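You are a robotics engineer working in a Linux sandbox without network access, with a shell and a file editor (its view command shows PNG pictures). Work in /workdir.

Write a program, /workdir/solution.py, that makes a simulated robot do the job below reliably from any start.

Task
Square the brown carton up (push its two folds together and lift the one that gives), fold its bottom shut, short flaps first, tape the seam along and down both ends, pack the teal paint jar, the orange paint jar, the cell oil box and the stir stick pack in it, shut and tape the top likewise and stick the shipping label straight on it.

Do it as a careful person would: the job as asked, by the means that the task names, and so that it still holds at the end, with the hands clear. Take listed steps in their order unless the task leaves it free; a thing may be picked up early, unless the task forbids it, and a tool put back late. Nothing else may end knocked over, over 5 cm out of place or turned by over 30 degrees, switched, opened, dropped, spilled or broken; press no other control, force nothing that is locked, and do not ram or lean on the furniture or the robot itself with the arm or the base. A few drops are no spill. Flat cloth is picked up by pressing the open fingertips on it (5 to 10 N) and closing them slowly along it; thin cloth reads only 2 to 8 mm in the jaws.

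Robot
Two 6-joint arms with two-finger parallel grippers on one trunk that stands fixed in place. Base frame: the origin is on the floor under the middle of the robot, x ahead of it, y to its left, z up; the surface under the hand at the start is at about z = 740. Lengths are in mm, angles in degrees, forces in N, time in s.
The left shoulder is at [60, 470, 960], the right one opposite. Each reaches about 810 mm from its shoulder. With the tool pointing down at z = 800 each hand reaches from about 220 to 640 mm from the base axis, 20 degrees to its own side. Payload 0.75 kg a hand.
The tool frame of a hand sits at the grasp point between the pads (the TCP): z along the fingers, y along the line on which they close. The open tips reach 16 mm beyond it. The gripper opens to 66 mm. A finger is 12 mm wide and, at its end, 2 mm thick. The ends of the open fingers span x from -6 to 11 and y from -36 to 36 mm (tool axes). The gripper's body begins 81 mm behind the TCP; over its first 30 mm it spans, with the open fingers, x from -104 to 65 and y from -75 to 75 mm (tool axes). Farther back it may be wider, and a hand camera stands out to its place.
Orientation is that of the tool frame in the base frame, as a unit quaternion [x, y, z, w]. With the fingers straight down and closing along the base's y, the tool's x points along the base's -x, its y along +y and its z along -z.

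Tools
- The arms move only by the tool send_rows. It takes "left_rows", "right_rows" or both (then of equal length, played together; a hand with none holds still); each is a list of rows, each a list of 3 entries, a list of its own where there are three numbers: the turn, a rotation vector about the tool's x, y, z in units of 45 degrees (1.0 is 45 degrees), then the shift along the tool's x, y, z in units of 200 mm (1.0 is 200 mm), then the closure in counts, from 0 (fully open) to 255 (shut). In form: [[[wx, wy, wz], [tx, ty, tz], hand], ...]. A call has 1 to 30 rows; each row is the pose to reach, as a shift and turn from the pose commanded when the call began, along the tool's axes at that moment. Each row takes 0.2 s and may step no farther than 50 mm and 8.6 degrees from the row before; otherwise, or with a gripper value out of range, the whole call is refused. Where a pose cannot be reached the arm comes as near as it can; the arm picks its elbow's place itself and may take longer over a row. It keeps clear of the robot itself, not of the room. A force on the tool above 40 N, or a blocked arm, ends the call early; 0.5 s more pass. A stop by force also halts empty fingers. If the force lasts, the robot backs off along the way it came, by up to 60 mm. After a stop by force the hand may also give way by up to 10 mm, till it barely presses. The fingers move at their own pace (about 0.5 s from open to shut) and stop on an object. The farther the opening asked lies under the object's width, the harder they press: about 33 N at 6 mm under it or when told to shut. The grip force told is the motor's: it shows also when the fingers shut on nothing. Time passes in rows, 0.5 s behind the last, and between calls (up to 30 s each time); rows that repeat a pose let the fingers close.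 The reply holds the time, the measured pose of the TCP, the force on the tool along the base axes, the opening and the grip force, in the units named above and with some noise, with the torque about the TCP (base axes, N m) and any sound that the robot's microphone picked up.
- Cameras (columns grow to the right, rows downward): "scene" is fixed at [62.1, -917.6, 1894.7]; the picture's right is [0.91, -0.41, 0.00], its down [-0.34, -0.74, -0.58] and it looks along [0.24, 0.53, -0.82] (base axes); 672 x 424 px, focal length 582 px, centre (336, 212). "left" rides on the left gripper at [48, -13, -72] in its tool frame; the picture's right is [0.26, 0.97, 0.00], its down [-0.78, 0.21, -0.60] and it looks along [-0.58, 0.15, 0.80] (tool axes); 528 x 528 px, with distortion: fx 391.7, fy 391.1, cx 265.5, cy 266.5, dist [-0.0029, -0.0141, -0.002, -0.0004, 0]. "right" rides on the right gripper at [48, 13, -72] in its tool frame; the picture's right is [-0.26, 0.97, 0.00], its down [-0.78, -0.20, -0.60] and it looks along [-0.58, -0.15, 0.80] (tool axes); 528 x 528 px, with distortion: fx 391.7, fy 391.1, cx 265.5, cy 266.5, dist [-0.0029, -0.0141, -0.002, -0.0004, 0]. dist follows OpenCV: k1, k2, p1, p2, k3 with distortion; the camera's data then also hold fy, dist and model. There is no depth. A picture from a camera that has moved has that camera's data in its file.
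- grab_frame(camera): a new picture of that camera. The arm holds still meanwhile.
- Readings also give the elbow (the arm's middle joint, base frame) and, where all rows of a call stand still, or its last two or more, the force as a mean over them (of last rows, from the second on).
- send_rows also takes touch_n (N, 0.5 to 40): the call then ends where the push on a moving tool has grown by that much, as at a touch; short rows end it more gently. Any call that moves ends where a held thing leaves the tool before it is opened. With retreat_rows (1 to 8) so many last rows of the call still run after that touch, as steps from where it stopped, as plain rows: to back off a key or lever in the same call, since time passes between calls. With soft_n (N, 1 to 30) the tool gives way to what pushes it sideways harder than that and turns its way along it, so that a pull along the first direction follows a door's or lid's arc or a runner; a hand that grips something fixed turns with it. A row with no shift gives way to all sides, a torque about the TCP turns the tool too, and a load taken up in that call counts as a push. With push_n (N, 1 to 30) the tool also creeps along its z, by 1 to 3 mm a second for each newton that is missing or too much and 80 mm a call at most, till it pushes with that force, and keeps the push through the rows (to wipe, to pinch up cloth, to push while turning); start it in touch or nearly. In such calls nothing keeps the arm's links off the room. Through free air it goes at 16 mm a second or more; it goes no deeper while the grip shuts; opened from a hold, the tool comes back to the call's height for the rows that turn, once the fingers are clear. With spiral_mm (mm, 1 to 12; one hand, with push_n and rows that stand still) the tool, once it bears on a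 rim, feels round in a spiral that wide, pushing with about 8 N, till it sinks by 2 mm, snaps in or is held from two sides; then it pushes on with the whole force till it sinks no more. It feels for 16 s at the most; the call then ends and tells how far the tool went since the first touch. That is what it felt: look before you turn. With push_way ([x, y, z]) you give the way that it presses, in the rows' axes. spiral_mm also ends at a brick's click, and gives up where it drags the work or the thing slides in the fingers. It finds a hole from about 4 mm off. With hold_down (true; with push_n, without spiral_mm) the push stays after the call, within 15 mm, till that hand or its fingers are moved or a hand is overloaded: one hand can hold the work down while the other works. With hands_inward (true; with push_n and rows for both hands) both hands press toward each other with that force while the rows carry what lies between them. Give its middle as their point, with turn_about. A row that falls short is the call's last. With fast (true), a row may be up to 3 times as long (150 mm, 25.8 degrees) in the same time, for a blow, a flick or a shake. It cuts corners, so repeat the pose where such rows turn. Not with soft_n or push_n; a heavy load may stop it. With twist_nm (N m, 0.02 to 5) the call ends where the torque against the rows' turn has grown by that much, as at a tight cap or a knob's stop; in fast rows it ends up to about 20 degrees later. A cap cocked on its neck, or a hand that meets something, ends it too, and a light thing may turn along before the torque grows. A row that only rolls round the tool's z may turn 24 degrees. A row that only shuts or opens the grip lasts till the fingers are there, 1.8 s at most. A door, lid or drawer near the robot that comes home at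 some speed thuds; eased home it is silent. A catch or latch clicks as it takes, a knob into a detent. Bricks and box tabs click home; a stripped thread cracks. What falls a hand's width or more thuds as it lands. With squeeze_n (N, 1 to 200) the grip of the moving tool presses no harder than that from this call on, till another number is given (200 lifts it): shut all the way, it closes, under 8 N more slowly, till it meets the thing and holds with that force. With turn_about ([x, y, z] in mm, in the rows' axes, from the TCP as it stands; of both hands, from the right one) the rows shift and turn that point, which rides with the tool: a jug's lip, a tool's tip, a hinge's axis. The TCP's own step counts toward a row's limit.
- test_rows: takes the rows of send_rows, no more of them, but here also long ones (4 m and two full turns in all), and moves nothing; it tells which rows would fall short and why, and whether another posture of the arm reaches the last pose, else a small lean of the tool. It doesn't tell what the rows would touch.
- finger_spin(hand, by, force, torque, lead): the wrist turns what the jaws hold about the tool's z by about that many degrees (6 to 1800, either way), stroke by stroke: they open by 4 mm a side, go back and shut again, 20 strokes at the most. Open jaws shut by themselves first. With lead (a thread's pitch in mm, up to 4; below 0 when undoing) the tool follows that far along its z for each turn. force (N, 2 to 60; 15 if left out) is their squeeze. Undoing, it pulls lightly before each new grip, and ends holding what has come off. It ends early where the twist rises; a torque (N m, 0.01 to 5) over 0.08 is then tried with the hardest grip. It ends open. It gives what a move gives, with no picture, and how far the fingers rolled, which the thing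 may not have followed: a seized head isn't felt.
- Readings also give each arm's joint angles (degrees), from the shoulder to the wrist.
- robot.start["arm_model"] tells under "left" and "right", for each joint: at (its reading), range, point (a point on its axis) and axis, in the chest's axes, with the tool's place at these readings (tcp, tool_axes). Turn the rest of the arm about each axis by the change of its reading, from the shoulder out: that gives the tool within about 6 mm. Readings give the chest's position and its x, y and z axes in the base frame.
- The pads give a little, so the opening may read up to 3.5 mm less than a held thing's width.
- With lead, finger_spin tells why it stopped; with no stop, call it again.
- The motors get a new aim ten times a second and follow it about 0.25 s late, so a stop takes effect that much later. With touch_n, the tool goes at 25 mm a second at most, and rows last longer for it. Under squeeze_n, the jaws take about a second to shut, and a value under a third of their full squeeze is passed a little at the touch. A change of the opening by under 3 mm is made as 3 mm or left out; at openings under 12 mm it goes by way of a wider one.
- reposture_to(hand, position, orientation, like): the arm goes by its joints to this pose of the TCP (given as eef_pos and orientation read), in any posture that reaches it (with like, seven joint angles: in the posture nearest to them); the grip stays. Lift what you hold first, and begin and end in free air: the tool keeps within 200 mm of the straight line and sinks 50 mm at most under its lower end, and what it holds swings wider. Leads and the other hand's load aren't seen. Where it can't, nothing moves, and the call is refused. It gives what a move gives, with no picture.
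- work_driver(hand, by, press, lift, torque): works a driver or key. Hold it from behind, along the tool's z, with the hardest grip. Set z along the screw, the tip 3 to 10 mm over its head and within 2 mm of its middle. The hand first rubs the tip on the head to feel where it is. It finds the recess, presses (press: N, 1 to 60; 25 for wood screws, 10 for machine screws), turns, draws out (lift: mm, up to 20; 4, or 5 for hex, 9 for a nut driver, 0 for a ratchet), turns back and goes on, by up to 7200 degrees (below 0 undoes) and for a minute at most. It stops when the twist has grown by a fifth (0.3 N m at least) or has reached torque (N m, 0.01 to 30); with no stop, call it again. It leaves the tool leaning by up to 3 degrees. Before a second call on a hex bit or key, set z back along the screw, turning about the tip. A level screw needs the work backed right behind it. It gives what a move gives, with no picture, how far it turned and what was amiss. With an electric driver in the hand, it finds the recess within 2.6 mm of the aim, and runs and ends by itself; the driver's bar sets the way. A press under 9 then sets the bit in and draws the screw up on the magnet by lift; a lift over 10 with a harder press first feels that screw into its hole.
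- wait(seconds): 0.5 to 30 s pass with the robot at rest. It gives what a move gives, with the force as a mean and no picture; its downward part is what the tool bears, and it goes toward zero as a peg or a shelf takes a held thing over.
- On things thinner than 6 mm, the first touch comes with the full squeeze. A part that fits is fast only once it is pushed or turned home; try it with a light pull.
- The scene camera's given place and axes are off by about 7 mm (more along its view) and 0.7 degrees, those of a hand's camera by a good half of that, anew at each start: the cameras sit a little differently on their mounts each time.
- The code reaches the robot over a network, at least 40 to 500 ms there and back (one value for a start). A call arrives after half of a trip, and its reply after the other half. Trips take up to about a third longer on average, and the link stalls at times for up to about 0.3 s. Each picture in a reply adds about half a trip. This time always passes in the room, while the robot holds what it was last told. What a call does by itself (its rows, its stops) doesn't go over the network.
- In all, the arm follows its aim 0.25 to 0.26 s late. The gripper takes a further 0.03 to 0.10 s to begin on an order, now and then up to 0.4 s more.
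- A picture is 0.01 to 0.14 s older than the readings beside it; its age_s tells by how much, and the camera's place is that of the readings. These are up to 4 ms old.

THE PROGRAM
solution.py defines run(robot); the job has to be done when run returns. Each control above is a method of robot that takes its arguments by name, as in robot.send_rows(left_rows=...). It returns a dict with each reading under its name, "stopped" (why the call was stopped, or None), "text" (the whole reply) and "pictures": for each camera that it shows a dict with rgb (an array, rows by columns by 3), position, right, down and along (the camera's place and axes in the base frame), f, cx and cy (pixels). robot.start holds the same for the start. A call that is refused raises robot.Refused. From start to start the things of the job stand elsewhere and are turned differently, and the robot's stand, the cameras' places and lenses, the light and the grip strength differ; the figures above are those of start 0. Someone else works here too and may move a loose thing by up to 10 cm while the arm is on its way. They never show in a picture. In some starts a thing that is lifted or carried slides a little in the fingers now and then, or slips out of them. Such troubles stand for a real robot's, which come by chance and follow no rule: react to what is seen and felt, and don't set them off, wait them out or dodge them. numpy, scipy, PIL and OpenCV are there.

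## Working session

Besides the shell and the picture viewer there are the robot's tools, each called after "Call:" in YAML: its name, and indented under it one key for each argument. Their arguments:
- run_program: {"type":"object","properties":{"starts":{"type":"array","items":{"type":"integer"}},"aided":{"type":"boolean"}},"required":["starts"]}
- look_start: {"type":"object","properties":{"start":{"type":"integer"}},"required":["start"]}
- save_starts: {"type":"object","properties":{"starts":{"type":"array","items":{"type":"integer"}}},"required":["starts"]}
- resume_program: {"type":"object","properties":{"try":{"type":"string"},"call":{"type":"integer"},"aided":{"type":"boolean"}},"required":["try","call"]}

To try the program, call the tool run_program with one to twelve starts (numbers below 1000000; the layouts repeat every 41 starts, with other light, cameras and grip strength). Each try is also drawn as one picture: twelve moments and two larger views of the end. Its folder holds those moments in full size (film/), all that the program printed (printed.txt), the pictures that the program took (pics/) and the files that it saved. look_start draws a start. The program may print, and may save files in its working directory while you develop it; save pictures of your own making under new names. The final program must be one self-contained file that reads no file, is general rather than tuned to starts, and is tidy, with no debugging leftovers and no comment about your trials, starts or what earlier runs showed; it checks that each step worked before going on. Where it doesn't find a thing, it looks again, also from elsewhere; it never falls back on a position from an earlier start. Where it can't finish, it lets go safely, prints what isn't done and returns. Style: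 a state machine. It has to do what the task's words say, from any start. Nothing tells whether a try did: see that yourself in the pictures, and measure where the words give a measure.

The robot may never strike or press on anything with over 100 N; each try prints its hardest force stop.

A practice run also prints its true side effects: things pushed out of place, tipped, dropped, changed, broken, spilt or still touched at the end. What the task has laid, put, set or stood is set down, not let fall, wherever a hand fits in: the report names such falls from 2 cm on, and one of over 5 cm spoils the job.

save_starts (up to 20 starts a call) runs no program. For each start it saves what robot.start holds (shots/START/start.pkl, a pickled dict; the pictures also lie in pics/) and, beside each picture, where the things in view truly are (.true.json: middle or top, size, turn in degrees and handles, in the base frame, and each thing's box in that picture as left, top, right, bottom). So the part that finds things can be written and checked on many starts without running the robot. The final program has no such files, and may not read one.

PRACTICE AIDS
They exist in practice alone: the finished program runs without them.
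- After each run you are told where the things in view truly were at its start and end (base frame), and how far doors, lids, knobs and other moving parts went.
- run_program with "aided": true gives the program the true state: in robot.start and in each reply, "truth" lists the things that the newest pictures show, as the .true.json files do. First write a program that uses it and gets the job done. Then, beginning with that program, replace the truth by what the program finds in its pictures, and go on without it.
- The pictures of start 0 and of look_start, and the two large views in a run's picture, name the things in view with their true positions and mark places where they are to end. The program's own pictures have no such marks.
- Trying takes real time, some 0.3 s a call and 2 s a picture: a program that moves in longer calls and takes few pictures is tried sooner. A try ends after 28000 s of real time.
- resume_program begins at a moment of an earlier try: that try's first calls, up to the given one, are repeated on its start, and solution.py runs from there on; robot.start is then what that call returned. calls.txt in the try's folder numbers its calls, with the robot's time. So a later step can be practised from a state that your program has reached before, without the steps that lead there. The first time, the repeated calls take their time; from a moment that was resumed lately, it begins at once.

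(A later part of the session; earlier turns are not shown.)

```bash
cd /workdir && cat src/40_vision.py src/50_model.py
```

```text
# ---------------------------------------------------------------- seeing

# A colour is a hue, its tolerance, and the least saturation.
BROWN, TAPE, RED = (33, 14, .27), (32, 12, .62), (2, 12, .4)
TEAL, ORANGE = (204, 22, .38), (22, 11, .55)
PURPLE, YELLOW = (268, 30, .2), (53, 11, .35)
WHITE = None

# parts(*values) gives the corners of convex parts, about the thing's middle on
# the table. It is found at x, y, yaw and these values, and looks the same when
# it is turned by its period.
Shape = namedtuple("Shape", "name colour period parts")
Fit = namedtuple("Fit", "quality values")


def grid(height, step):
    """Points over the part of the table that matters."""
    x, y = np.mgrid[160:780:step, -900:500:step]
    return np.stack([x, y, np.full(x.shape, TABLE + height)], -1)


def sample(image, pixels, outside=0):
    where = np.clip(pixels, -9, 9999).astype(np.float32)
    return cv2.remap(image, where.reshape(len(where), -1, 2), None,
                     cv2.INTER_LINEAR, borderValue=outside
                     ).reshape(pixels.shape[:-1] + image.shape[2:])


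def table_colour(views):
    """The colour in which a camera shows the grey table."""
    places = grid(0, 12)[12:39, 15:92]
    colours = np.vstack([sample(view.rgb, view.pixels(places)).reshape(-1, 3)
                         for view in views]).astype(float)
    colours = colours[colours.min(1) > .5 * np.percentile(colours.min(1), 97)]
    blueness = colours[:, 2] / colours[:, 0]
    return np.median(colours[blueness > np.percentile(blueness, 40)], axis=0)


@lru_cache(64)
def likeness(view, colour):
    """Where a picture has a colour, from 0 to 1, and where it is so dark that
    it may show the robot."""
    hue, saturation, value = cv2.split(cv2.cvtColor(cv2.GaussianBlur(
        (view.rgb / view.grey).astype(np.float32), (0, 0), .9),
        cv2.COLOR_RGB2HSV))
    if colour is WHITE:
        like = np.clip(1.1 * value * (1 - saturation) - .55, 0, 1)
        return (cv2.morphologyEx(like, cv2.MORPH_CLOSE, np.ones((7, 7))),
                (value < .15).astype(np.float32))
    like = (np.clip(.5 + (colour[1] - np.abs(wrap(hue - colour[0]))) / 6, 0, 1)
            * np.clip(.5 + (saturation - colour[2]) / .18, 0, 1)
            * np.clip(value * saturation / .04 - 1.5, 0, 1))
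    return like, ((value < .42) & (like < .5)).astype(np.float32)


def frame(values, height=0):
    """The axes of a thing at x, y and yaw, so high above the table."""
    return Pose(vec(*values[:2], TABLE + height), rot_z(values[2]))


def placed(shape, values):
    return list(map(frame(values).at, shape.parts(*values[3:])))


def outline(view, parts):
    """Points on the parts' common outline in a picture, each as weights of all
    their corners, and the outward normals there."""
    corners = view.pixels(np.vstack(parts))
    size = view.rgb.shape[1::-1]
    basis = np.eye(len(corners))
    weights, normals, hulls = [], [], []
    for own in np.split(np.arange(len(corners)),
                        np.cumsum([len(part) for part in parts])[:-1]):
        ring = own[cv2.convexHull(corners[own].astype(np.float32),
                                  returnPoints=False).ravel()]
        sides = corners[np.roll(ring, -1)] - corners[ring]
        lengths = norm(sides, axis=1) + 1e-9
        outward = sides[:, ::-1] * (1, -1) / lengths[:, None]
        side, share = np.divmod(np.interp(
            np.arange(2, min(lengths.sum(), 6000), 5),
            np.r_[0, lengths.cumsum()], np.arange(len(ring) + 1)), 1)
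        side = side.astype(int)
        weights.append(basis[ring[side]] * (1 - share[:, None])
                       + basis[np.roll(ring, -1)[side]] * share[:, None])
        normals.append(outward[side])
        hulls.append((outward, (outward * corners[ring]).sum(1)))
    weights, normals = np.vstack(weights), np.vstack(normals)
    beside = weights @ corners + 4 * normals
    keep = ((beside > 4) & (beside + 5 < size)).all(1) & (corners.min() > -1e4)
    for outward, offsets in hulls:
        keep &= (beside @ outward.T > offsets).any(1)
    return weights[keep], normals[keep]


def edges(view, shape, values, reach):
    """For the points of a shape's outline that are not hidden: how far out its
    colour ends within reach (NaN if not), in mm; that distance's rates of
    change with the values; and the pixels per mm."""
    parts = placed(shape, values)
    weights, normals = outline(view, parts)
    if not len(weights):
        return np.zeros((0, len(values) + 2))
    points = weights @ np.vstack(parts)
    pixels = view.pixels(points)
    zoom = view.lens[0, 0] / view.pose.local(points)[:, 2]
    rates = np.transpose([
        ((view.pixels(weights @ np.vstack(placed(shape, values + step)))
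          - pixels) * normals).sum(1) / zoom / .1
        for step in .1 * np.eye(len(values))])
    far = int(min(reach * zoom.max(), 90)) + 2
    like, dark = (sample(image, pixels[:, None] + normals[:, None]
                         * np.arange(-far - 4, far + 5)[:, None], outside)
                  for image, outside in zip(likeness(view, shape.colour), (0, 1)))
    fall = (like[:, 2:-6] - like[:, 6:-2]) * (dark[:, 8:] < .5)
    offsets = np.arange(-far, far + 1) / zoom[:, None]
    rated = fall * (fall > .3) * (1 - (offsets / (reach + 2 / zoom[:, None])) ** 2)
    near = np.abs(np.arange(2 * far + 1) - rated.argmax(1)[:, None]) <= 3
    mass = np.maximum(fall, 0) ** 2 * near + 1e-12
    found = np.where(rated.max(1) > 0, (mass * offsets).sum(1) / mass.sum(1),
                     np.nan)
    return np.c_[found, rates, zoom][dark[:, [far, far + 8]].max(1) < .5]


def fit(shape, guess, views, reach=30, doubt=2.5):
    """Fit a shape's outline to pictures. The quality is the share of the
    outline that then lies on an edge; 0 if its place stays in more doubt."""
    values = np.array(guess, float)
    prior = vec(60, 60, 25, *[5] * (len(values) - 3)) ** -2
    for span in np.geomspace(reach, 3, 7):
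        table = np.vstack([edges(view, shape, values, span) for view in views])
        seen = table[~np.isnan(table[:, 0])]
        found, rates, zoom = seen[:, 0], seen[:, 1:-1], seen[:, -1]
        step = np.zeros(len(values))
        for scale in (span, span / 2, span / 3):
            weight = .3 / (1 + zoom ** -2) / (
                1 + ((found - rates @ step) / scale) ** 2) ** 2
            normal = rates.T * weight @ rates + np.diag(prior)
            step = np.linalg.solve(normal, rates.T * weight @ found
                                   - prior * (values - guess))
        values += step
    sure = np.linalg.inv(normal).diagonal()[:2].max() < doubt ** 2
    return Fit(sure * np.sum(np.abs(found - rates @ step) < 2 + 1 / zoom)
               / (len(table) + 8), values)


def from_above(views, colour, places):
    """How much the pictures agree that places have a colour."""
    total, count = np.zeros((2,) + places.shape[:-1], np.float32)
    for view in views:
        like, dark = likeness(view, colour)
        pixels = view.pixels(places)
        total += sample(like, pixels)
        count += 1 - sample(dark, pixels, 1)
    return total / np.maximum(count, 1)


def search(shape, views, *values, near=None, step=4):
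    """The best fit of a shape anywhere, or near a place."""
    height = np.vstack(shape.parts(*values))[:, 2].max()
    places = grid(height, step)
    plan = from_above(views, shape.colour, places)
    half = int(norm(np.vstack(shape.parts(*values))[:, :2], axis=1).max()
               / step) + 5
    yaws, scores = np.arange(0, shape.period, 8), []
    for yaw in yaws:
        mask = np.zeros((2 * half + 1,) * 2, np.float32)
        for part in placed(shape, (0, 0, yaw, *values)):
            cv2.fillConvexPoly(mask, cv2.convexHull(
                np.rint(part[:, 1::-1] / step + half).astype(np.int32)), 1)
        rim = cv2.dilate(mask, np.ones((9, 9))) - mask
        scores.append(cv2.filter2D(plan, -1, mask / mask.sum() - rim / rim.sum(),
                                   borderType=cv2.BORDER_CONSTANT))
    if near is not None:
        scores = (np.array(scores) * (norm(places[..., :2] - near[:2], axis=-1) < 150)
                  - .2 * (abs(wrap(yaws - near[2], shape.period)) > 45)[:, None, None])
    best = np.max(scores, 0)
    fits = []
    for _ in range(3):
        cell = np.unravel_index(best.argmax(), best.shape)
        guess = *places[cell][:2], yaws[np.argmax(scores, 0)[cell]], *values
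        if best[cell] > .15:
            found = fit(shape, guess, views, max(20, height / 5))
            fits.append((found.quality + best[cell], found))
        best[norm(places - places[cell], axis=-1) < 40] = 0
    return max(fits, key=lambda entry: entry[0], default=(0, Fit(0, None)))[1]



def table_edge(views):
    """The x at which the table begins: it is brighter than the floor."""
    places = grid(0, 3)[12:62, 100:350]
    light = np.max([sample((view.rgb / view.grey).max(2), view.pixels(places))
                    for view in views], 0)
    rise = np.median(light[3:] - light[:-3], axis=1)
    return places[rise.argmax() + 2, 0, 0]


def slits(views, flat, along):
    """How dark a line across the flat carton's flaps is, so far along it."""
    s, w = np.meshgrid(along + np.arange(-8, 9), np.r_[-120:-60:4, 60:120:4])
    points = frame(flat, 10).at(np.stack([s, w, 0 * s], -1))
    light = np.array([sample(view.rgb[:, :, 0], view.pixels(points))
                      for view in views], float)
    beside = light[:, :, [0, -1]].min(2)
    return np.mean((beside > 60) * (beside - light.min(2)) / (beside + 1), 1).max()

# ---------------------------------------------------------------- the carton

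LONG, SHORT, WALL, FLAP, CARD = 210.0, 150.0, 101.0, 75.0, 3.5
HALF_LONG, HALF_SHORT = LONG / 2 + CARD, SHORT / 2 + CARD
SEAM = 140          # the seam's azimuth in which the gun can run along it
STAND_Y = -220      # as far right as the left hand can work
RELAY = 208         # where, along the seam, goods pass from hand to hand
NEAR, FAR = RIGHT, LEFT = -1, 1


class Box:
    """The standing carton. s runs along its seam toward the robot's left, n
    across it away from the robot, and h up from the top of its shut flaps."""

    def __init__(self, x, y, seam, top):
        self.seam, self.top = seam, top
        self.centre = vec(x, y, top)
        self.along, self.across = heading(seam), heading(seam - 90)
        self.block = Block(frame((x, y, seam)),
                           vec(HALF_LONG, HALF_SHORT, top - TABLE))

    def at(self, s, n, h):
        return self.centre + s * self.along + n * self.across + h * UP

    def aim(self, off_seam, dip, roll=0):
        return aim(self.seam + off_seam, dip, roll)

    def on_short(self, end, angle, radius, n=0.0):
        """A point just outside the short flap that is folded by an angle."""
        inward = radius * sin(angle) - 5 * cos(angle)
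        return self.at(end * (LONG / 2 + 2 - inward), n,
                       radius * cos(angle) + 4 * sin(angle) - 5)

    def on_long(self, side, angle, radius, s=0.0):
        inward = radius * sin(angle) - 5 * cos(angle)
        return self.at(s, side * (SHORT / 2 + 2 - inward),
                       radius * cos(angle) + 2 * sin(angle) - 2)


ON_FLAPS, ON_BOTTOM = TABLE + 178.8, TABLE + 106.5      # heights of its top


# A good's size is its length, its width in the jaws and its height. The jaws
# take it so far ahead of its middle and bring it to a place in the carton (s, n,
# height over the table) that is out of the short flaps' way. facing and dip
# tell how the hand fits in there.
Good = namedtuple("Good", "name colour size round ahead place facing dip")
GOODS = (
    Good("teal paint jar", TEAL, (54, 54, 42), True, 0, (17, 42, 10), -90, 68),
    Good("orange paint jar", ORANGE, (54, 54, 42), True, 0, (16, -26, 10), 90, 68),
    Good("cell oil box", PURPLE, (75, 40, 36), False, 0, (10, -31, 50), 90, 68),
    Good("stir stick pack", YELLOW, (105, 40, 26), False, 30, (-41, 41, 22), -90, 68))


def cuboid(length, width, low, high):
    return np.array(list(product((-length / 2, length / 2),
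                                 (-width / 2, width / 2), (low, high))))


def drum(diameter, low, high):
    return np.array([diameter / 2 * heading(angle) + z * UP
                     for angle in range(0, 360, 15) for z in (low, high)])


def good_shape(good, foot):
    length, width, height = good.size
    parts = ([drum(50, 0, 31), drum(width, 31, height)] if good.round
             else [cuboid(length, width, 0, height)])
    return Shape(good.name, good.colour, 1 if good.round else 180,
                 lambda: [part + foot * UP for part in parts])


def lying_tube(skew):
    rise = SHORT * vec(cos(skew), 0, sin(skew))
    return [np.vstack([base, base + rise]) - (SHORT / 2, 0, 0)
            for base in (cuboid(LONG + 3 + 4 * sin(skew), WALL, 0, 6),
                         cuboid(LONG - 5 + 12 * sin(skew), WALL + 2 * FLAP, 0, 6))]


def standing_tube(top, left, right):
    """The carton with its upper short flaps at two angles. Its values are its
    skew and the angles of the long flaps."""
    def flap(az, half, width, angle, hinge):
        plate = cuboid(CARD, width, 0, FLAP) @ rot_y(-angle).T
        return (plate + (half + CARD / 2, 0, top - TABLE - hinge)) @ rot_z(az).T

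    def parts(skew, near, far):
        return [part + np.outer(part[:, 1], (sin(skew), cos(skew) - 1, 0))
                for part in (
                    cuboid(2 * HALF_LONG, 2 * HALF_SHORT, 1, top - TABLE - 5),
                    flap(90, SHORT / 2, LONG, near, 3),
                    flap(-90, SHORT / 2, LONG, far, 3),
                    flap(0, LONG / 2, SHORT - 4, left, 7),
                    flap(180, LONG / 2, SHORT - 4, right, 7))]

    return Shape("carton", BROWN, 180, parts)


ALL_UP, SHORTS_DOWN = (0, 0, 0, 0), (0, 0, 88, 88)
SPRUNG, ALL_DOWN = (45, 45, 88, 88), (88, 88, 90, 90)

FLAT_HALF = vec((LONG + SHORT) / 2, WALL / 2 + FLAP)
BOARD_TOP, FLAT_TOP, HANDLE_HEIGHT, LABEL_HEIGHT = 8, 12, 37, 75
FLAT = Shape("flat carton", BROWN, 180, lambda: lying_tube(2))
LYING = Shape("opened carton", BROWN, 360, lying_tube)
BOARD = Shape("order board", BROWN, 180,
              lambda longer: [cuboid(195 + longer, 195 - longer, 0, BOARD_TOP)])
LABEL = Shape("label", WHITE, 180,
              lambda: [cuboid(114, 76, LABEL_HEIGHT - .5, LABEL_HEIGHT)])
STUCK = Shape("label on the carton", WHITE, 180,
              lambda: [cuboid(114, 76, 106, 106.5)])
GUN = Shape("tape gun", RED, 360, lambda: [cuboid(128, 18, 23, 51) + (3, 0, 0),
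                                           drum(72, 62, 63) + (126, 27, 0)])
```

```bash
cd /workdir && cat src/74_tape.py src/65_job.py
```

```text
# ---------------------------------------------------------------- taping

ROLLER = vec(236, -35, 0)       # in the gun's axes, from its handle's middle
HANDLE = 24
BITE = vec(40, 0, -4)
GRIP = Pose(vec(39, 0, -6), aim(0, 37, 180))    # once the gun has drooped
GUN_OUTLINE = [(x, y, z) for z in (-29, 29) for x, y in (
    (248, -35), (236, -47), (189, 25), (173, 64), (134, 80), (95, 64))]

# The roller's way: s, h, the handle's slope, how far the gun yields in the
# grip, the lean of the surface's normal toward the left end, and the force.
NEAR_END = ((-120, -66, 93, 1, -90, 1), (-119, -62, 93, 6.5, -90, 6),
            (-119, -44, 93, 6.5, -90, 6), (-119, -26, 93, 6.5, -90, 6),
            (-119, -10, 93, 6.5, -90, 6), (-121, -8, 92, 1, -90, 0),
            (-120, 8, 87, 1, -90, 0), (-110, 16, 80, 1, 0, 0),
            (-100, 11, 74, 1, 0, 6), (-82, 10, 70, 1, 0, 9),
            (-55, 10, 66, 2, 0, 9))
ALONG = ((-25, 10, 66, 2, 0, 9), (10, 10, 65, 2, 0, 9), (45, 10, 63, 2, 0, 9),
         (75, 10, 60, 2, 0, 8), (101, 10, 57, 2, 0, 7))
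FAR_END = ((104, 13, 55, 0, 0, 0), (121, 10, 51, 0, 0, 0),
           (124, -12, 45, 0, 0, 0), (119, -14, 42, -2, 90, 1),
           (119, -14, 41, -5.5, 90, 6), (119, -30, 41, -5.5, 90, 6),
           (119, -48, 41, -5.5, 90, 6), (119, -70, 41, -5.5, 90, 6))
CUT = ((119, -70, 52, -5.5, 90, 5), (122, -70, 60, -5.5, 90, 5),
       (125, -70, 68, -5.5, 90, 5))
AWAY = ((148, -60, 64), (142, 45, 72), (-60, 70, 68))


def take_gun(job):
    """Lift the gun in a light grip, so that it droops until its handle bears
    against the palm, and only then hold it fast."""
    rig, right = job.rig, job.right
    gun = frame(job.find_again(GUN, right, distance=360), HANDLE_HEIGHT)
    right.grip = OPEN
    poses = job.enter(right, *[
        [bite.raised(110), bite.raised(22), bite]
        for off in (0, 5, -5, 10, -10)
        for bite in [gun.then(Pose(BITE, aim(off, 55, 180)))]], enough=5)
    job.confirm(GUN, right)
    above = right.goal
    rig.reach(right, poses[1], mm=20)
    rig.track(right=[poses[2].raised(8), poses[2]])
    job.grasp(right, above, squeeze_n=16)
    right.carry(4.3, GRIP.local(vec(115, 10, 0)), GRIP.local(vec(*GUN_OUTLINE)))
    right.pusher = GRIP.local(ROLLER)
    rig.go(right, poses[0], mm=12)
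    rig.grip(right, SHUT, squeeze_n=200)
    check_grip(right, GUN.name, HANDLE)


def rolling(box, s, h, slope, lag=0):
    """The hand's pose that has the roller over the seam and the handle rising
    ahead by a slope, when the gun yields in the grip by the angle lag."""
    def axes(angle):
        down = -cos(angle) * box.along - sin(angle) * UP
        return np.c_[down, np.cross(down, box.across), -box.across]

    return Pose(box.at(s, 0, h) - axes(slope) @ (ROLLER - GRIP.p),
                axes(slope + lag) @ GRIP.R)


def roll_along(job, way):
    rig, right, box = job.rig, job.right, job.box
    for s, h, slope, lag, lean, force in way:
        normal = sin(lean) * box.along + cos(lean) * UP
        rig.play(rig.plan(None, rolling(box, s, h, slope, lag), 6, 2.5),
                 push={right: -force * normal})
        rig.learn(right, .35)


def hold_seam(job):
    """Press both long flaps down with the open jaws of the left hand.

    Returns the way on which that hand can later make room for the gun.
    """
    rig, left, box = job.rig, job.left, job.box
    left.grip = OPEN
    poses = job.enter(left, *[
        [tips_at(box.at(62, n, h), box.aim(180, dip)) for n, h in (
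            (0, 85), (0, 55), (0, 42), (0, 30), (0, 18), (0, 9), (0, 4),
            (0, 34), (75, 39))]
        + [tips_at(box.at(15, 54, h), box.aim(115, 49, roll)) for h in (30, -1)]
        for dip in (42, 34) for roll in (-90, 90)])
    rig.settle(left)
    job.confirm_box(left)
    rig.track(left=poses[1:7])
    rig.move(poses[6], push={left: -20 * UP}, relax=False)
    return poses[7:]


def hold_beside(job, way):
    """Move the left hand off the seam and press on the far flap."""
    rig, left = job.rig, job.left
    rig.go(left, way[0], mm=8)
    left.grip = SHUT
    rig.reach(left, way[1:3], mm=15)
    rig.go(left, way[3], mm=8, relax=False)
    rig.move(way[3], push={left: -15 * UP}, relax=False)


def lay_tape(job):
    """Run the gun up the right end, along the seam and down the left end."""
    rig, left, right, box = job.rig, job.left, job.right, job.box
    aside = hold_seam(job)
    away = [rolling(box, *key) for key in AWAY]
    job.enter(right, [rolling(box, -165, 10, 90)] + [
        rolling(box, *key[:4]) for key in NEAR_END + ALONG + FAR_END] + away)
    rig.reach(right, [rolling(box, -150, -40, 93), rolling(box, -136, -64, 93)],
              mm=12)
    check_grip(right, GUN.name, HANDLE)
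    roll_along(job, NEAR_END)
    hold_beside(job, aside)
    roll_along(job, ALONG + FAR_END)
    rig.heard.clear()
    for key in CUT:
        if "snap" not in "".join(rig.heard):
            roll_along(job, [key])
    rig.go(right, away, mm=15)
    rig.go(left, left.target.backed(70))


def shows_tape(view, box, s, h):
    """Tape has less blue in it than the card on both sides of it."""
    red, _, blue = sample(view.rgb, view.pixels(np.array([
        [box.at(s, middle + n, h) for n in range(-9, 10, 2)]
        for middle in (0, -48, 48)]))).mean(1).T + 1
    return blue[0] / red[0] < .8 * min(blue[1:] / red[1:])


def tape(job):
    """Tape the seam along and down both ends, and see that it holds."""
    place_box(job, spot_for(job), 25, 6)
    take_gun(job)
    lay_tape(job)
    job.put_back(job.right)
    job.flaps = ALL_DOWN
    flaps, box = job.find_box(), job.box
    if min(flaps) < 75:
        job.flaps = SPRUNG
        raise Trouble("the tape does not hold the flaps down")
    for arm, end in ((job.left, LEFT), (job.right, RIGHT)):
        view = job.watch(arm, box.at(end * HALF_LONG, 0, 0), 280,
                         *azimuth(-end * box.along) - vec(0, 20, 40))
        require(shows_tape(view, box, end * HALF_LONG, -25),
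                "the tape does not reach down both ends")


# ---------------------------------------------------------------- the job

OVERVIEW = {"left": (48, 70), "right": (-18, 18, 48)}
SURE = .42          # the quality from which on a fit counts
Taken = namedtuple("Taken", "above grasp gap")


def check_grip(arm, name, width):
    require(width / 3 < arm.gap < width + 8, f"the {name} is not held")


class Job:
    """What is known of the work, and the moves that all steps share."""

    def __init__(self, robot):
        self.rig = Rig(robot)
        self.left, self.right = self.rig.arms
        self.seen = {}              # each thing's last values, by its name
        self.heaps = []
        self.spot = None            # where the carton is shut and taped
        self.box = None
        self.flaps = ALL_UP
        self.taken = {}             # where each hand took what it holds
        self.doubted = np.zeros(2)  # where a thing was last missed
        self.board_home = None

    def swing(self, arm, posture):
        for stop in route(arm, posture, self.heaps):
            self.rig.swing(**{arm.name: stop})

    def enter(self, arm, *options, enough=15):
        """Swing to the start of the best of some lists of poses; return it."""
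        poses, posture = choose(arm, options, enough)
        self.swing(arm, posture)
        return poses

    def park(self, *arms):
        for arm in arms:
            if np.abs(arm.goal - PARK).max() > 1:
                self.swing(arm, PARK)

    def grasp(self, arm, above, **options):
        """Shut the hand, which has come down from the posture above."""
        self.rig.grip(arm, SHUT, **options)
        self.taken[arm] = Taken(above, arm.target, arm.gap)

    def put_back(self, arm):
        """Return what a hand holds to where it was taken."""
        above, grasp, _ = self.taken[arm]
        self.swing(arm, above)
        self.rig.go(arm, grasp.raised(55), mm=15)
        arm.carry()
        self.rig.go(arm, grasp, mm=8)
        del self.taken[arm]
        self.rig.grip(arm, OPEN, squeeze_n=200)
        self.rig.go(arm, arm.forward(above), mm=20)

    def watch(self, arm, point, distance, *azimuths):
        """Take a picture with the point a little above the fingertips."""
        def facing(axes):
            camera = Pose(np.zeros(3), axes).then(arm.mount)
            sight = camera.R @ unit((0, -.22, 1))
            return [Pose(point - distance * sight - camera.p, axes)]

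        arm.grip = OPEN
        self.enter(arm, *[facing(aim(az, dip))
                          for az in azimuths or [azimuth(point - arm.shoulder)]
                          for dip in (80, 70, 60, 50, 90)])
        return self.rig.look(arm)

    def overview(self, *arms):
        """Pictures of the table from high up, and from the scene camera."""
        views = []
        for arm in arms:
            arm.grip = OPEN
            for waist in OVERVIEW[arm.name]:
                self.swing(arm, vec(waist, -17, 90, 0, 106, 0))
                views.append(self.rig.look(arm))
            self.park(arm)
        return views + [self.rig.look()]

    def locate(self, shape, guess, *arms, distance=430):
        """Find a thing near a guess, and failing that anywhere."""
        middle = np.vstack(placed(shape, guess)).mean(0)
        arms = list(filter(None, arms))
        views = [self.watch(arm, middle, distance) for arm in arms]
        views.append(self.rig.look())
        found = fit(shape, guess, views)
        if found.quality < .6:
            found = max(found, search(shape, views, *guess[3:], near=guess),
                        key=lambda entry: entry.quality)
        if found.quality < SURE:
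            found = search(shape, self.overview(*arms), *guess[3:])
        require(found.quality >= SURE, f"the {shape.name} is not to be seen")
        values = self.seen[shape.name] = found.values
        values[2] = guess[2] + wrap(values[2] - guess[2], shape.period)
        return values

    def find_again(self, shape, *arms, **options):
        return self.locate(shape, self.seen[shape.name], *arms, **options)

    def confirm(self, shape, *arms, within=12):
        """Make sure, without moving, that a thing is still where it was. A
        doubt that a proper look has already cleared does not count again."""
        values = self.seen[shape.name]
        found = fit(shape, values, [self.rig.look(arm) for arm in arms], 20, 99)
        if found.quality > .3 and norm((found.values - values)[:2]) < within:
            return found.values
        if norm(values[:2] - self.doubted) < 5:
            return values
        self.doubted = values[:2].copy()
        raise Trouble(f"the {shape.name} seems to have moved")

    def stands(self, box):
        self.box = box
        self.heaps = [(box.at(0, 0, FLAP * cos(min(self.flaps))), 135)]
        return box

    def find_box(self, *arms):
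        """Look at the standing carton. While its flaps are up it may be askew;
        it is then taken as it will stand when squared up from its far wall."""
        box = self.box
        x, y, seam, skew, *flaps = self.locate(
            standing_tube(box.top, *self.flaps[2:]),
            (*box.centre[:2], box.seam, 0, *self.flaps[:2]),
            *arms or self.rig.arms)
        centre = vec(x, y, 0)
        if self.flaps == ALL_UP:
            centre -= rot_z(seam) @ vec(sin(skew), cos(skew) - 1, 0) * SHORT / 2
        self.stands(Box(*centre[:2], seam, box.top))
        return flaps

    def confirm_box(self, *arms):
        self.confirm(standing_tube(self.box.top, *self.flaps[2:]), *arms, None)


def survey(job):
    """Find all things, and choose where to work."""
    views = job.overview(job.left, job.right)

    def find(shape, *values, near=None):
        found = search(shape, views, *values, near=near)
        for arm, y in ((job.right, -600), (job.right, -250), (job.left, 50)):
            if found.quality < SURE:
                views.append(job.watch(arm, vec(470, y, TABLE), 430))
                job.park(arm)
                found = search(shape, views, *values, near=near)
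        require(found.quality >= SURE, f"the {shape.name} is not to be seen")
        job.seen[shape.name] = found.values
        return found.values

    goods = [find(good_shape(good, BOARD_TOP)) for good in GOODS]
    job.board_home = find(BOARD, 0, near=(*np.median(goods, axis=0)[:2], goods[3][2]))
    label, flat = find(LABEL), find(FLAT)
    find(GUN)
    label[2] = wrap(label[2], 180)
    feeder = frame(label).shifted(15 * heading(label[2]))
    for arm in job.rig.arms:
        arm.obstacles = [PLATFORM, Block(feeder, vec(72, 59, LABEL_HEIGHT))]
    if slits(views, flat, 30) > slits(views, flat, -30):
        flat[2] -= 180
    job.spot = vec(np.clip(table_edge(views) + 122, 350, 415),
                   np.clip(label[1], -140, -120), TABLE)
```

```bash
cd /workdir && cat src/76_pack.py src/90_main.py; cat dev/t.py; cat dev/exp.py; cat dev/hook.py
```

```text
# ---------------------------------------------------------------- packing

def turn_over(job):
    """Carry the carton to its stand between the fingertips of both hands, which
    press on its end walls, and roll it over there."""
    place_box(job, spot_for(job), 40, 10)
    rig, left, right, box = job.rig, job.left, job.right, job.box
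    place = stand_for(job, ON_BOTTOM)
    depth, gap, seam = 69, 44, place.seam
    steep, flat = 64, 11        # in between, the tips' corners do not grip
    start = box.at(0, 0, -depth)
    low, high, end = (vec(*place.centre[:2], z)
                      for z in (start[2], TABLE + 155, TABLE + depth))

    def hand(arm, twist, centre, seam, dip, roll=0, out=0):
        az = seam if arm is right else seam + 180
        middle = centre - (HALF_LONG - 1 + out) * heading(az)
        level = tips_at(middle, aim(az, 0, twist + arm.side * roll))
        return level.turned(aim(az, dip) @ aim(az, 0).T,
                            middle + (gap / 2 + 1) * UP)

    def course(sense):
        return ([(start + up * UP, box.seam, steep, 0, 16) for up in (70, 0)]
                + [(start + up * UP, box.seam, steep) for up in (0, 14)]
                + [((start + low) / 2 + 14 * UP, (box.seam + seam) / 2, steep),
                   (low + 10 * UP, seam, 55), (low, seam, 45), (low, seam, flat)]
                + [(high, seam, 0, sense * roll) for roll in (0, 60, 120, 180)]
                + [(end + up * UP, seam, flat, 180) for up in (12, -2)])

    def easiest(arm, sense):
        return max([(margin, twist) for twist in (90, -90)
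                    for margin, _ in branches(arm, [
                        hand(arm, twist, *key) for key in course(sense)])],
                   default=(-1, 90))

    rated = {sense: [easiest(arm, sense) for arm in rig.arms]
             for sense in (1, -1)}
    sense = max(rated, key=lambda sense: min(rated[sense]))
    keys = course(sense)

    def both(*keys):
        return [[hand(arm, twist, *key) for key in keys]
                for arm, (_, twist) in zip(rig.arms, rated[sense])]

    def squeeze(key, force=10, mm=12):
        inward = force * heading(key[1])
        rig.move(*both(key), relax=False, push={left: -inward, right: inward},
                 mm=mm, deg=5)
        require(norm(left.pose.p - right.pose.p)
                > norm(left.target.p - right.target.p) - 13,
                "the carton slipped from between the hands")

    left.grip = right.grip = closure(gap)
    for arm, poses in zip(rig.arms, both(*keys)):
        job.enter(arm, poses)
    job.confirm_box(left, right)
    rig.move(*both(keys[1]), mm=20)
    rig.settle(left, right)
    squeeze(keys[2], force=3, mm=5)
    for key in keys[2:]:
        squeeze(key)
    rig.move(*both((end, seam, flat, 180, 8)), mm=5)
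    rig.move(*both((end + 40 * UP, seam, 20, 180, 14),
                   (end + 130 * UP, seam, 25, 180, 35)))
    job.flaps = ALL_UP
    job.stands(place)


def holding(good, foot, depth, axes):
    """The pose with the fingertips so deep below the top of a good."""
    middle = foot + (good.size[2] - depth / 2) * UP
    return tips_at(middle - depth / 2 * axes[:, 2] / axes[2, 2], axes)


def sides(good, thing):
    """The azimuths in which the fingers can point to take a good."""
    if good.round:
        return range(5, 360, 30)
    return azimuth(thing.R[:, 0]) + vec(0, 180)


def pick(job, arm, good, foot, ways):
    """Take a good that stands so high. ways(its pose) gives the options, each
    a list of poses from above the grasp on; the chosen one is returned."""
    rig, shape = job.rig, good_shape(good, foot)
    thing = frame(job.find_again(shape, arm, distance=300), foot)
    arm.grip = closure(good.size[1] + 18)
    poses, above = job.enter(arm, *ways(thing))[1:], arm.goal
    rig.reach(arm, poses[0].raised(45), mm=20)
    seen = frame(job.confirm(shape, arm, within=8), foot)
    poses[0] = poses[0].shifted(seen.p - thing.p)
    require(rig.track(**{arm.name: [poses[0].raised(up) for up in (28, 14, 0)]},
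                      limit=20), f"the fingers met the {good.name}")
    job.grasp(arm, above, squeeze_n=14)
    check_grip(arm, good.name, good.size[1])
    arm.carry(1, outline=[(x * good.size[0], 0, 45) for x in (-.5, .5)])
    return poses


def bring(job, arm, good, way, mm=20):
    job.rig.go(arm, way, mm=mm)
    check_grip(arm, good.name, good.size[1])


def release(job, arm, good, place):
    rig = job.rig
    bring(job, arm, good, place.raised(22), mm=12)
    rig.settle(arm)
    rig.track(**{arm.name: [place.raised(10)]})
    rig.go(arm, place, mm=5, relax=False)
    arm.carry()
    del job.taken[arm]
    rig.grip(arm, closure(good.size[1] + 9), squeeze_n=200)
    rig.go(arm, place.raised(30), mm=10, relax=False)


def crowding(job, good, box):
    """How much room the hand lacks between a good and the carton."""
    return max(0, RELAY - (frame(job.seen[good.name]).p - box.centre) @ box.along)


def pass_on(job, good):
    """The left hand sets a good down beside the carton."""
    left, box = job.left, job.box
    relay = box.at(RELAY, 0, TABLE - box.top)
    on_board = np.abs(frame(job.seen[BOARD.name]).local(
        frame(job.seen[good.name]).p)).max() < 100

    def ways(thing):
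        require(crowding(job, good, box) < 20,
                f"the {good.name} is too close to the carton")
        return [[grasp.raised(90), grasp, grasp.raised(55), put.raised(63), put]
                for dip in (80, 70, 90, 60) for roll in (0, 180)
                for az in sides(good, thing)
                for grasp in [holding(good, thing.p, 20, aim(az, dip, roll))]
                for put in [holding(good, relay, 20, box.aim(-90, dip, roll))]]

    poses = pick(job, left, good, BOARD_TOP * on_board, ways)
    bring(job, left, good, poses[1], mm=12)
    bring(job, left, good, poses[2])
    release(job, left, good, poses[3])
    job.seen[good.name] = vec(*relay[:2], box.seam - 90)
    job.rig.go(left, poses[3].shifted(40 * box.along + 110 * UP))
    job.park(left)


def stow(job, good):
    """The right hand puts a good from beside the carton into it."""
    right, box = job.right, job.box
    s, n, height = good.place
    lean = turn(min(0, s / 5) * box.across)
    put = holding(good, box.at(s, n, TABLE + height - box.top), 9,
                  lean @ box.aim(good.facing, good.dip))
    over = put.shifted((200 - height) * UP - (s * box.along + n * box.across) / 3)

    def ways(thing):
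        az = min(sides(good, thing),
                 key=lambda az: abs(wrap(az - box.seam + 90)))
        grasp = holding(good, thing.p + good.ahead * heading(az), 9,
                        aim(az, good.dip))
        lifted = grasp.raised(200)
        between = Pose((lifted.p + over.p) / 2,
                       box.aim(good.facing / 2 - 45, good.dip))
        return [[lifted, grasp, lifted, between, over, put.raised(75), put]]

    poses = pick(job, right, good, 0, ways)
    bring(job, right, good, poses[0].raised(20), mm=8)
    bring(job, right, good, poses[1:4])
    bring(job, right, good, poses[4], mm=14)
    release(job, right, good, put)
    job.rig.go(right, over)


def pack(job, good):
    stand = stand_for(job, ON_BOTTOM)
    x, y, top = stand.at(-crowding(job, good, stand), 0, 0)
    place_box(job, Box(x, y, stand.seam, top), 18, 12)
    pass_on(job, good)
    stow(job, good)



# ---------------------------------------------------------------- the states

def let_go(job):
    """Put back what the hands hold and take them clear of the work."""
    rig = job.rig
    job.taken = {arm: taken for arm, taken in job.taken.items()
                 if arm.gap > taken.gap - 8}
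    for arm in rig.arms:
        if arm not in job.taken:
            arm.carry()
            with suppress(Trouble):
                rig.grip(arm, closure(arm.gap + 12), relax=True, squeeze_n=200)
    for arm in (job.right, job.left):
        steep = arm.target.R[2, 2] < -.8
        with suppress(Trouble):
            if arm.tips[2] < TABLE + 270 and not steep:
                rig.go(arm, arm.target.backed(45), mm=15)
        with suppress(Trouble):
            while headroom(arm, arm.goal, job.heaps) < 10:
                rig.go(arm, arm.target.raised(50), mm=15)
        with suppress(Trouble):
            if arm in job.taken:
                job.put_back(arm)
            job.park(arm)


# What a state does, the next state, and the state to go on from after trouble.
State = namedtuple("State", "action then retry", defaults=[None])
STATES = {
    "calibrate": State(lambda job: calibrate(job.rig), "survey"),
    "survey": State(survey, "clear space"),
    "clear space": State(clear_space, "bring carton"),
    "bring carton": State(bring_flat, "square up"),
    "square up": State(open_carton, "stand up", "bring carton"),
    "stand up": State(stand_carton, "fold bottom short flaps"),
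    "fold bottom short flaps": State(fold_shorts, "fold bottom long flaps"),
    "fold bottom long flaps": State(fold_longs, "tape bottom"),
    "tape bottom": State(tape, "turn over"),
    "turn over": State(turn_over, "pack teal jar"),
    "pack teal jar": State(partial(pack, good=GOODS[0]), "pack orange jar"),
    "pack orange jar": State(partial(pack, good=GOODS[1]), "pack cell oil"),
    "pack cell oil": State(partial(pack, good=GOODS[2]), "pack stir sticks"),
    "pack stir sticks": State(partial(pack, good=GOODS[3]), "fold top short flaps"),
    "fold top short flaps": State(fold_shorts, "fold top long flaps"),
    "fold top long flaps": State(fold_longs, "tape top"),
    "tape top": State(tape, "stick label"),
    "stick label": State(stick_label, "press label"),
    "press label": State(press_label, "restore board"),
    "restore board": State(restore_board, None)}
ATTEMPTS = 4


def step(job, name, troubles):
    """Work one state. Returns the next one, or None at the end."""
    state = STATES[name]
    try:
        state.action(job)
        return state.then
    except Trouble as trouble:
        print(f"{name}: {trouble}")
    troubles[name] += 1
    if troubles[name] < ATTEMPTS:
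        let_go(job)
        return state.retry or name
    print("not done:", ", ".join(list(STATES)[list(STATES).index(name):]))
    return None


def run(robot):
    job, troubles = Job(robot), Counter()
    name = "calibrate"
    while name:
        name = step(job, name, troubles)
    let_go(job)
from hook import *
def hanging(lean,height):
    roll=drum(110,-24,24)+(132,26,0); strip=np.vstack([drum(24,-24,24)+ROLLER,cuboid(1,1,-24,24)+(160,20,0)])
    return [(p-ROLLER)@(rot_x(lean)@np.array([[0,-1,0],[0,0,1],[-1,0,0.]])).T+height*UP for p in (roll,strip)]
H=Shape('tape',TAPE,360,hanging); ims=[]
for n in (344,366):
    V=looks('120_start115',n,2,2); j=pickle.loads([x for x in load(f'/workdir/runs/120_start115/states.bin') if x[0]<=n][-1][2])[0]; b=j.box
    r=j.right.pose.at(GRIP.local(ROLLER)); g=(*r[:2],b.seam,0,r[2]-TABLE); A=np.c_[b.along,b.across,UP]
    print('nominal',(r-b.centre)@A,'dshift',vec(*j.dshift,0)@A)
    for vs in (V[:1],V):
        f=fit(H,g,vs,40,99); v=f.values; print(round(f.quality,2),(vec(*v[:2],TABLE+v[4])-b.centre)@A,v[2:4]-(b.seam,0))
    overlay(V,H,v,scale=1.4); a=cv2.imread('a.png'); ims+=[a[270:650,150:450],a[50:430,1300:1600]]
cv2.imwrite('a.png',np.hstack(ims))
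from hook import *
def run(robot):
    j=begin(robot); D.top=True; rig,left,right=j.rig,j.left,j.right
    j.find_box(); box=j.box
    for k in range(2):
        D.gun=1; take_gun(j)
        j.enter(right,[rolling(box,-165,50,90)]+[rolling(box,*key[:4]) for key in NEAR_END+ALONG+FAR_END]); D.gun=0
        left.grip=OPEN
        j.enter(left,[tips_at(box.at(62,0,85),box.aim(180,42))]); rig.settle(left)
        rig.look(left); P(gunlog()); rig.look(); P(gunlog())
        j.put_back(right)
    rig.wait()
"dev only: logging, truth, resume"
import sys,glob,json,pickle,os; sys.path.insert(0,'/workdir/dev')
from core import *
import core
class D: yaw=0; n=0; T={}; verbose=True; log={}; job=None; moved=()
def P(*a):
    with open('log.txt','a') as f: print(*a,file=f)
def I(v): return '['+' '.join('%d'%round(x) for x in v)+']'
def key(r): return (r.get('t'),tuple(r['left_eef_pos']),tuple(r['right_eef_pos']))
def truth(r):
    for t in r.get('truth') or []:
        if not t.get('fixed'):
            t['fixed']=1
            for k in('centre','top'):
                if k in t: t[k]=list(rot_z(D.yaw)@t[k])
            if 'yaw' in t: t['yaw']+=D.yaw
        t['n']=D.n; D.T[t['name'].replace('brown carton ','')]=t
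def angles(full=False):
    T={n:t for n,t in D.T.items() if t['n']==D.n}
    g=lambda n:('%d'%T[n]['now'] if n in T else '-')
    w=[T[n]['now'] if n!='back wall' else 180-T[n]['now'] for n in ('left wall','right wall','back wall') if n in T]
    o='W'+('%d'%w[0] if w else '-')
    for e in ('bottom','top')[:1+(full or getattr(D,'top',False))]:
        s=','.join(g(f'{a} {e} flap') for a in ('left','right','front','back'))
        if s.strip('0,-'): o+=' '+e[0].upper()+':'+s
    if 'inside' in T and (full or getattr(D,'inside',False)): o+=' in'+I(T['inside']['top']+[T['inside']['yaw']])
    return o
class Proxy:
    def __init__(s,robot): s._r=robot; s.start=robot.start; s.Refused=robot.Refused
    def __getattr__(s,name):
        f=getattr(s._r,name)
        def call(**kw):
            r=f(**kw)
            if name=='test_rows': return r
            D.n+=1; truth(r)
            if name=='grab_frame':
                c=kw['camera']; pic=r['pictures'][c]; D.last=f'L{D.n:03d}_{c}'
            if r.get('heard'): P('    heard',D.n,r['heard'])
            if 'out of reach' in r.get('text',''): P('    SHORT',D.n,[l[:200] for l in r['text'].split('\n') if 'out of reach' in l])
            if r.get('stopped'): P('    STOPPED',D.n,r['stopped'][:100])
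            return r
        return call
Rig.__getstate__=lambda s:{k:v for k,v in s.__dict__.items() if k not in('robot','reply')}
def save(rig):
    D.log[key(rig.reply)]=pickle.dumps((D.job,D.n,D.T,{k:v for k,v in rig.reply.items() if k!='pictures'}))
    with open('states.bin','ab') as f: pickle.dump((D.n,key(rig.reply),D.log[key(rig.reply)]),f)
def load(f):
    out=[]
    with open(f,'rb') as fh:
        while True:
            try: out.append(pickle.load(fh))
            except Exception: return out
def wrapm(name,after):
    f=getattr(Rig,name)
    def g(s,*a,**k):
        try: r=f(s,*a,**k); return r
        finally: after(s,a,locals().get('r'))
    setattr(Rig,name,g)
def dry(): return getattr(D,"dry",False)
def after_play(s,a,r):
    save(s); D.played=D.n
    if D.verbose: P(f'#{D.n}',' '.join(f"{m.name[0]} {I(m.tips)} e{I(m.tips-m.target.at((0,0,16)))} F{I(m.force)} g{m.gap:.0f}" for m in a[0]),angles())
def after_look(s,a,v):
    if v is None: return
    cv2.imwrite(D.last+'.png',v.rgb[:,:,::-1]); d=dict(v.__dict__); d.pop('rgb'); d['arm']=v.arm and v.arm.name; d['truth']=[t for t in D.T.values() if t['n']==D.n]; d['arms']=[(m.q,m.gap) for m in s.arms]; d['state']=getattr(D.job,'state',None)
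    pickle.dump(d,open(D.last+'.pkl','wb'))
wrapm('play',after_play); wrapm('wait',lambda s,a,r:save(s)); wrapm('look',after_look)
class Holder: pass
def begin(robot,make=None):
    "the job object: new, or restored from the moment that is resumed"
    px=Proxy(robot); r=robot.start
    if r['t']>0:
        best=(1e9,None,None); k0=key(r)
        for f in sorted(glob.glob('/workdir/runs/*/states.bin'),reverse=True)[:80]:
            for n,k,v in load(f):
                d=abs(k[0]-k0[0])*2+np.abs(vec(*k[1],*k[2])-vec(*k0[1],*k0[2])).sum()
                if d<best[0]-1e-6 or (f==best[1] and abs(d-best[0])<1e-6): best=(d,f,v)
            if best[0]<1e-6: break
        D.job,D.n,D.T,_=pickle.loads(best[2])
        px.start=dict(r,pictures=pickle.load(open('/workdir/shots/0/start.pkl','rb'))['pictures'])
        if not isinstance(D.job,Job):
            old=D.job.rig; D.job=Job(px); D.job.rig=old; D.job.left,D.job.right=old.arms
        for k,v in Job(px).__dict__.items(): D.job.__dict__.setdefault(k,v)
        for a in D.job.rig.arms:
            for k,v in Arm(a.name).__dict__.items(): a.__dict__.setdefault(k,v)
        D.job.rig.robot=px; D.job.rig.take(r); P('resumed from',best[1],D.n,'dist %.1f'%best[0])
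    elif make: D.job=make(px)
    else: D.job=Job(px)
    truth(r); return D.job
def view(f):
    "a saved look"
    f=f[:-4] if f[-4]=='.' else f; v=View.__new__(View); v.__dict__.update(pickle.load(open(f+'.pkl','rb'))); v.rgb=np.ascontiguousarray(cv2.imread(f+'.png')[:,:,::-1]); v.file=f
    if hasattr(v,'dist'): v.rgb=cv2.undistort(v.rgb,v.lens,v.dist)
    v.arm=v.arm and Arm(v.arm); return v
core.P=P
def _print(*a):
    import traceback; e=sys.exc_info()[2]
    P('! TROUBLE',D.n,*a,[f.filename.split('/')[-1][:2]+':%d'%f.lineno for f in traceback.extract_tb(e) if 'src' in f.filename][1:5] if e else '')
core.print=_print
def tlook(job):
    v=D.verbose; job.rig.look(); return D.T
def wall_angle():
    c=[(t['n'],t['now'] if n!='back wall' else 180-t['now']) for n,t in D.T.items() if n in('left wall','right wall','back wall')]
    return max(c)[1]
def parts(): P('    ',{k.replace(' wall',''):I(v['centre']) for k,v in D.T.items() if 'wall' in k and v['n']>=D.n-1})
def flaps(e='bottom'): return [D.T[f'{a} {e} flap']['now'] for a in ('left','right','front','back')]
def gunlog():
    j=D.job; t=D.T.get('red tape gun'); R=j.right
    if not t or t['n']!=D.n or not R.held: return ''
    hd=rot_z(D.yaw)@vec(*t['handles'][0]); d=unit(vec(*t['centre'])-hd); G0=R.pose.R@GRIP.R.T
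    gz=unit(G0[:,2]-d*(d@G0[:,2])); G=np.c_[d,np.cross(gz,d),gz]@rot_z(-10.2); r=hd+G@ROLLER; b=j.box; A=np.c_[b.along,b.across,UP]
    return ' roller'+I((r-b.centre)@A)+' e%.0f'%np.degrees(np.arctan2(-G[2,0],-G[:,0]@b.along))+' turn%s'%rotvec(G0.T@G)[1:].round(1)+' bite'+I((R.pose.p-hd)@G)+' F'+I(R.force@A)+' g%.1f'%R.gap
def after_play2(s,a,r):
    if getattr(D,'gun',0): P(f'#{D.n}',gunlog(),' '.join(f"{m.name[0]} e{I((m.tips-m.target.at((0,0,16)))@np.c_[D.job.box.along,D.job.box.across,UP])}" for m in a[0]),angles())
wrapm('play',after_play2)
def why(arm,poses):
    m=Arm.margin; Arm.margin=lambda s,q:0
    qs=[(arm.postures(p) or [np.zeros(6)])[0] for p in poses]; Arm.margin=m
    for k in range(6): P('!',arm.name[0],'q%d'%(k+1),I(np.array(qs)[:,k]))
core.why=why
def goodslog():
    b=D.job.box; P('   ',[(g.name[:4],I((vec(*t['centre'])-b.centre)@np.c_[b.along,b.across]),t['foot_top_z'][0],t['tilt'],round(t['yaw'])) for g in GOODS for t in [D.T[g.name]] if t['n']>D.n-3 and t['centre'][1]<30],angles())

def true_values(shape,v):
    n=shape.name; T=D.T
    try:
        if n in('flat carton','opened carton'):
            t=T['inside']; return [*(vec(*t['top'])+rot_z(t['yaw'])@vec(75,44.5,0))[:2],t['yaw'],wall_angle()][:len(v)]
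        if n=='carton':
            t=T['inside']; assert t['n']>D.n-6; W=wall_angle(); u=heading(t['yaw']); bot=D.job.box.top>TABLE+150; nn=np.cross(UP,u)*(1 if bot else -1)
            c=vec(*t['top'])+75*cos(W)*u+75*(sin(W)-1)*nn
            return [*c[:2],t['yaw']]
        t=T[{'label':'shipping label','tape gun':'red tape gun'}.get(n,n)]
        return [*(t['handles'][0] if 'gun' in n else t['centre'])[:2],t['yaw']+90*('oil' in n or 'label' in n)]
    except Exception: return None
def versus(shape,v):
    t=true_values(shape,v)
    if t is None: return ''
    d=vec(*v[:len(t)])-t; d[2]=wrap(d[2],90 if shape is BOARD else shape.period); d[:2]-=getattr(D.job,'dshift',0); return 'd'+I(d)
fit0=core.fit
def fit1(*a,**k): r=fit0(*a,**k); D.q.append(r.quality); return r
core.fit=fit1; D.q=[]
def wrapj(name):
    f=getattr(Job,name)
    def g(j,shape,*a,**k):
        D.q=[]; r=None
        try: r=f(j,shape,*a,**k); return r
        finally: P(f'  {name[:3]} #{D.n}',shape.name[:6],'q'+','.join('%d'%(100*q) for q in D.q),*(() if r is None else (I(r),versus(shape,r),angles(True).split(' in')[0] if shape.name=='carton' and name=='locate' else '')))
    setattr(Job,name,g)
wrapj('locate'); wrapj('confirm')
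adj0=core.adjust
def adj1(v):
    r=adj0(v); lv=np.arange(-8,7.1,.25); z=r[3][:,2]-TABLE
    P('  cal agree %.2f sd %.2f'%(r[2],r[1][[0,3,4,12,15,16]].max()),'table %.1f'%lv[np.exp(-((z[:,None]-lv)/1.5)**2).sum(0).argmax()]); return r
core.adjust=adj1
def steps(job,first,last=None):
    s=first; tr=Counter()
    while s:
        job.state=s; save(job.rig); P(f'== {s} @{getattr(D,"played",D.n)}'); nxt=step(job,s,tr)
        if s=='survey' and D.T:
            sh=[FLAT,BOARD,LABEL]+[good_shape(g,8) for g in GOODS]; job.dshift=np.mean([job.seen[x.name][:2]-true_values(x,[0]*3)[:2] for x in sh],0); P('  shift',I(job.dshift),'spot',I(job.spot))
        if s.startswith(('pack','fold top s')) and D.T and not dry(): job.rig.look(job.right); goodslog()
        if s==last or tr[s]>=getattr(D,'tries',9): break
        s=nxt
    if not s: let_go(job)
    job.rig.wait(); P('END',D.n)
Good.__new__.__defaults__=(0,)
def looks(run,n,k=3,back=5):
    import re
    return [view(f) for f in [f for f in sorted(glob.glob(f'/workdir/runs/{run}*/L*.png')) if n-back<=int(re.search(r'L(\d+)',f)[1])<=n][-k:]]
def overlay(V,shape,val,out='/workdir/dev/a.png',scale=1):
    ims=[]
    for v in V:
        im=v.rgb[:,:,::-1].copy(); parts=placed(shape,val); w,_=outline(v,parts)
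        for p in v.pixels(w@np.vstack(parts)): cv2.circle(im,tuple(np.rint(p*8).astype(int)),6,(0,255,0),-1,shift=3)
        ims.append(cv2.resize(im,None,fx=scale*528/im.shape[0],fy=scale*528/im.shape[0],interpolation=cv2.INTER_AREA))
    cv2.imwrite(out,np.hstack(ims))

ra0=core.roll_along
def ra1(job,way):
    ra0(job,way)
    if len(way)>1: P('   gun',D.n,gunlog(),angles())
core.roll_along=ra1
```

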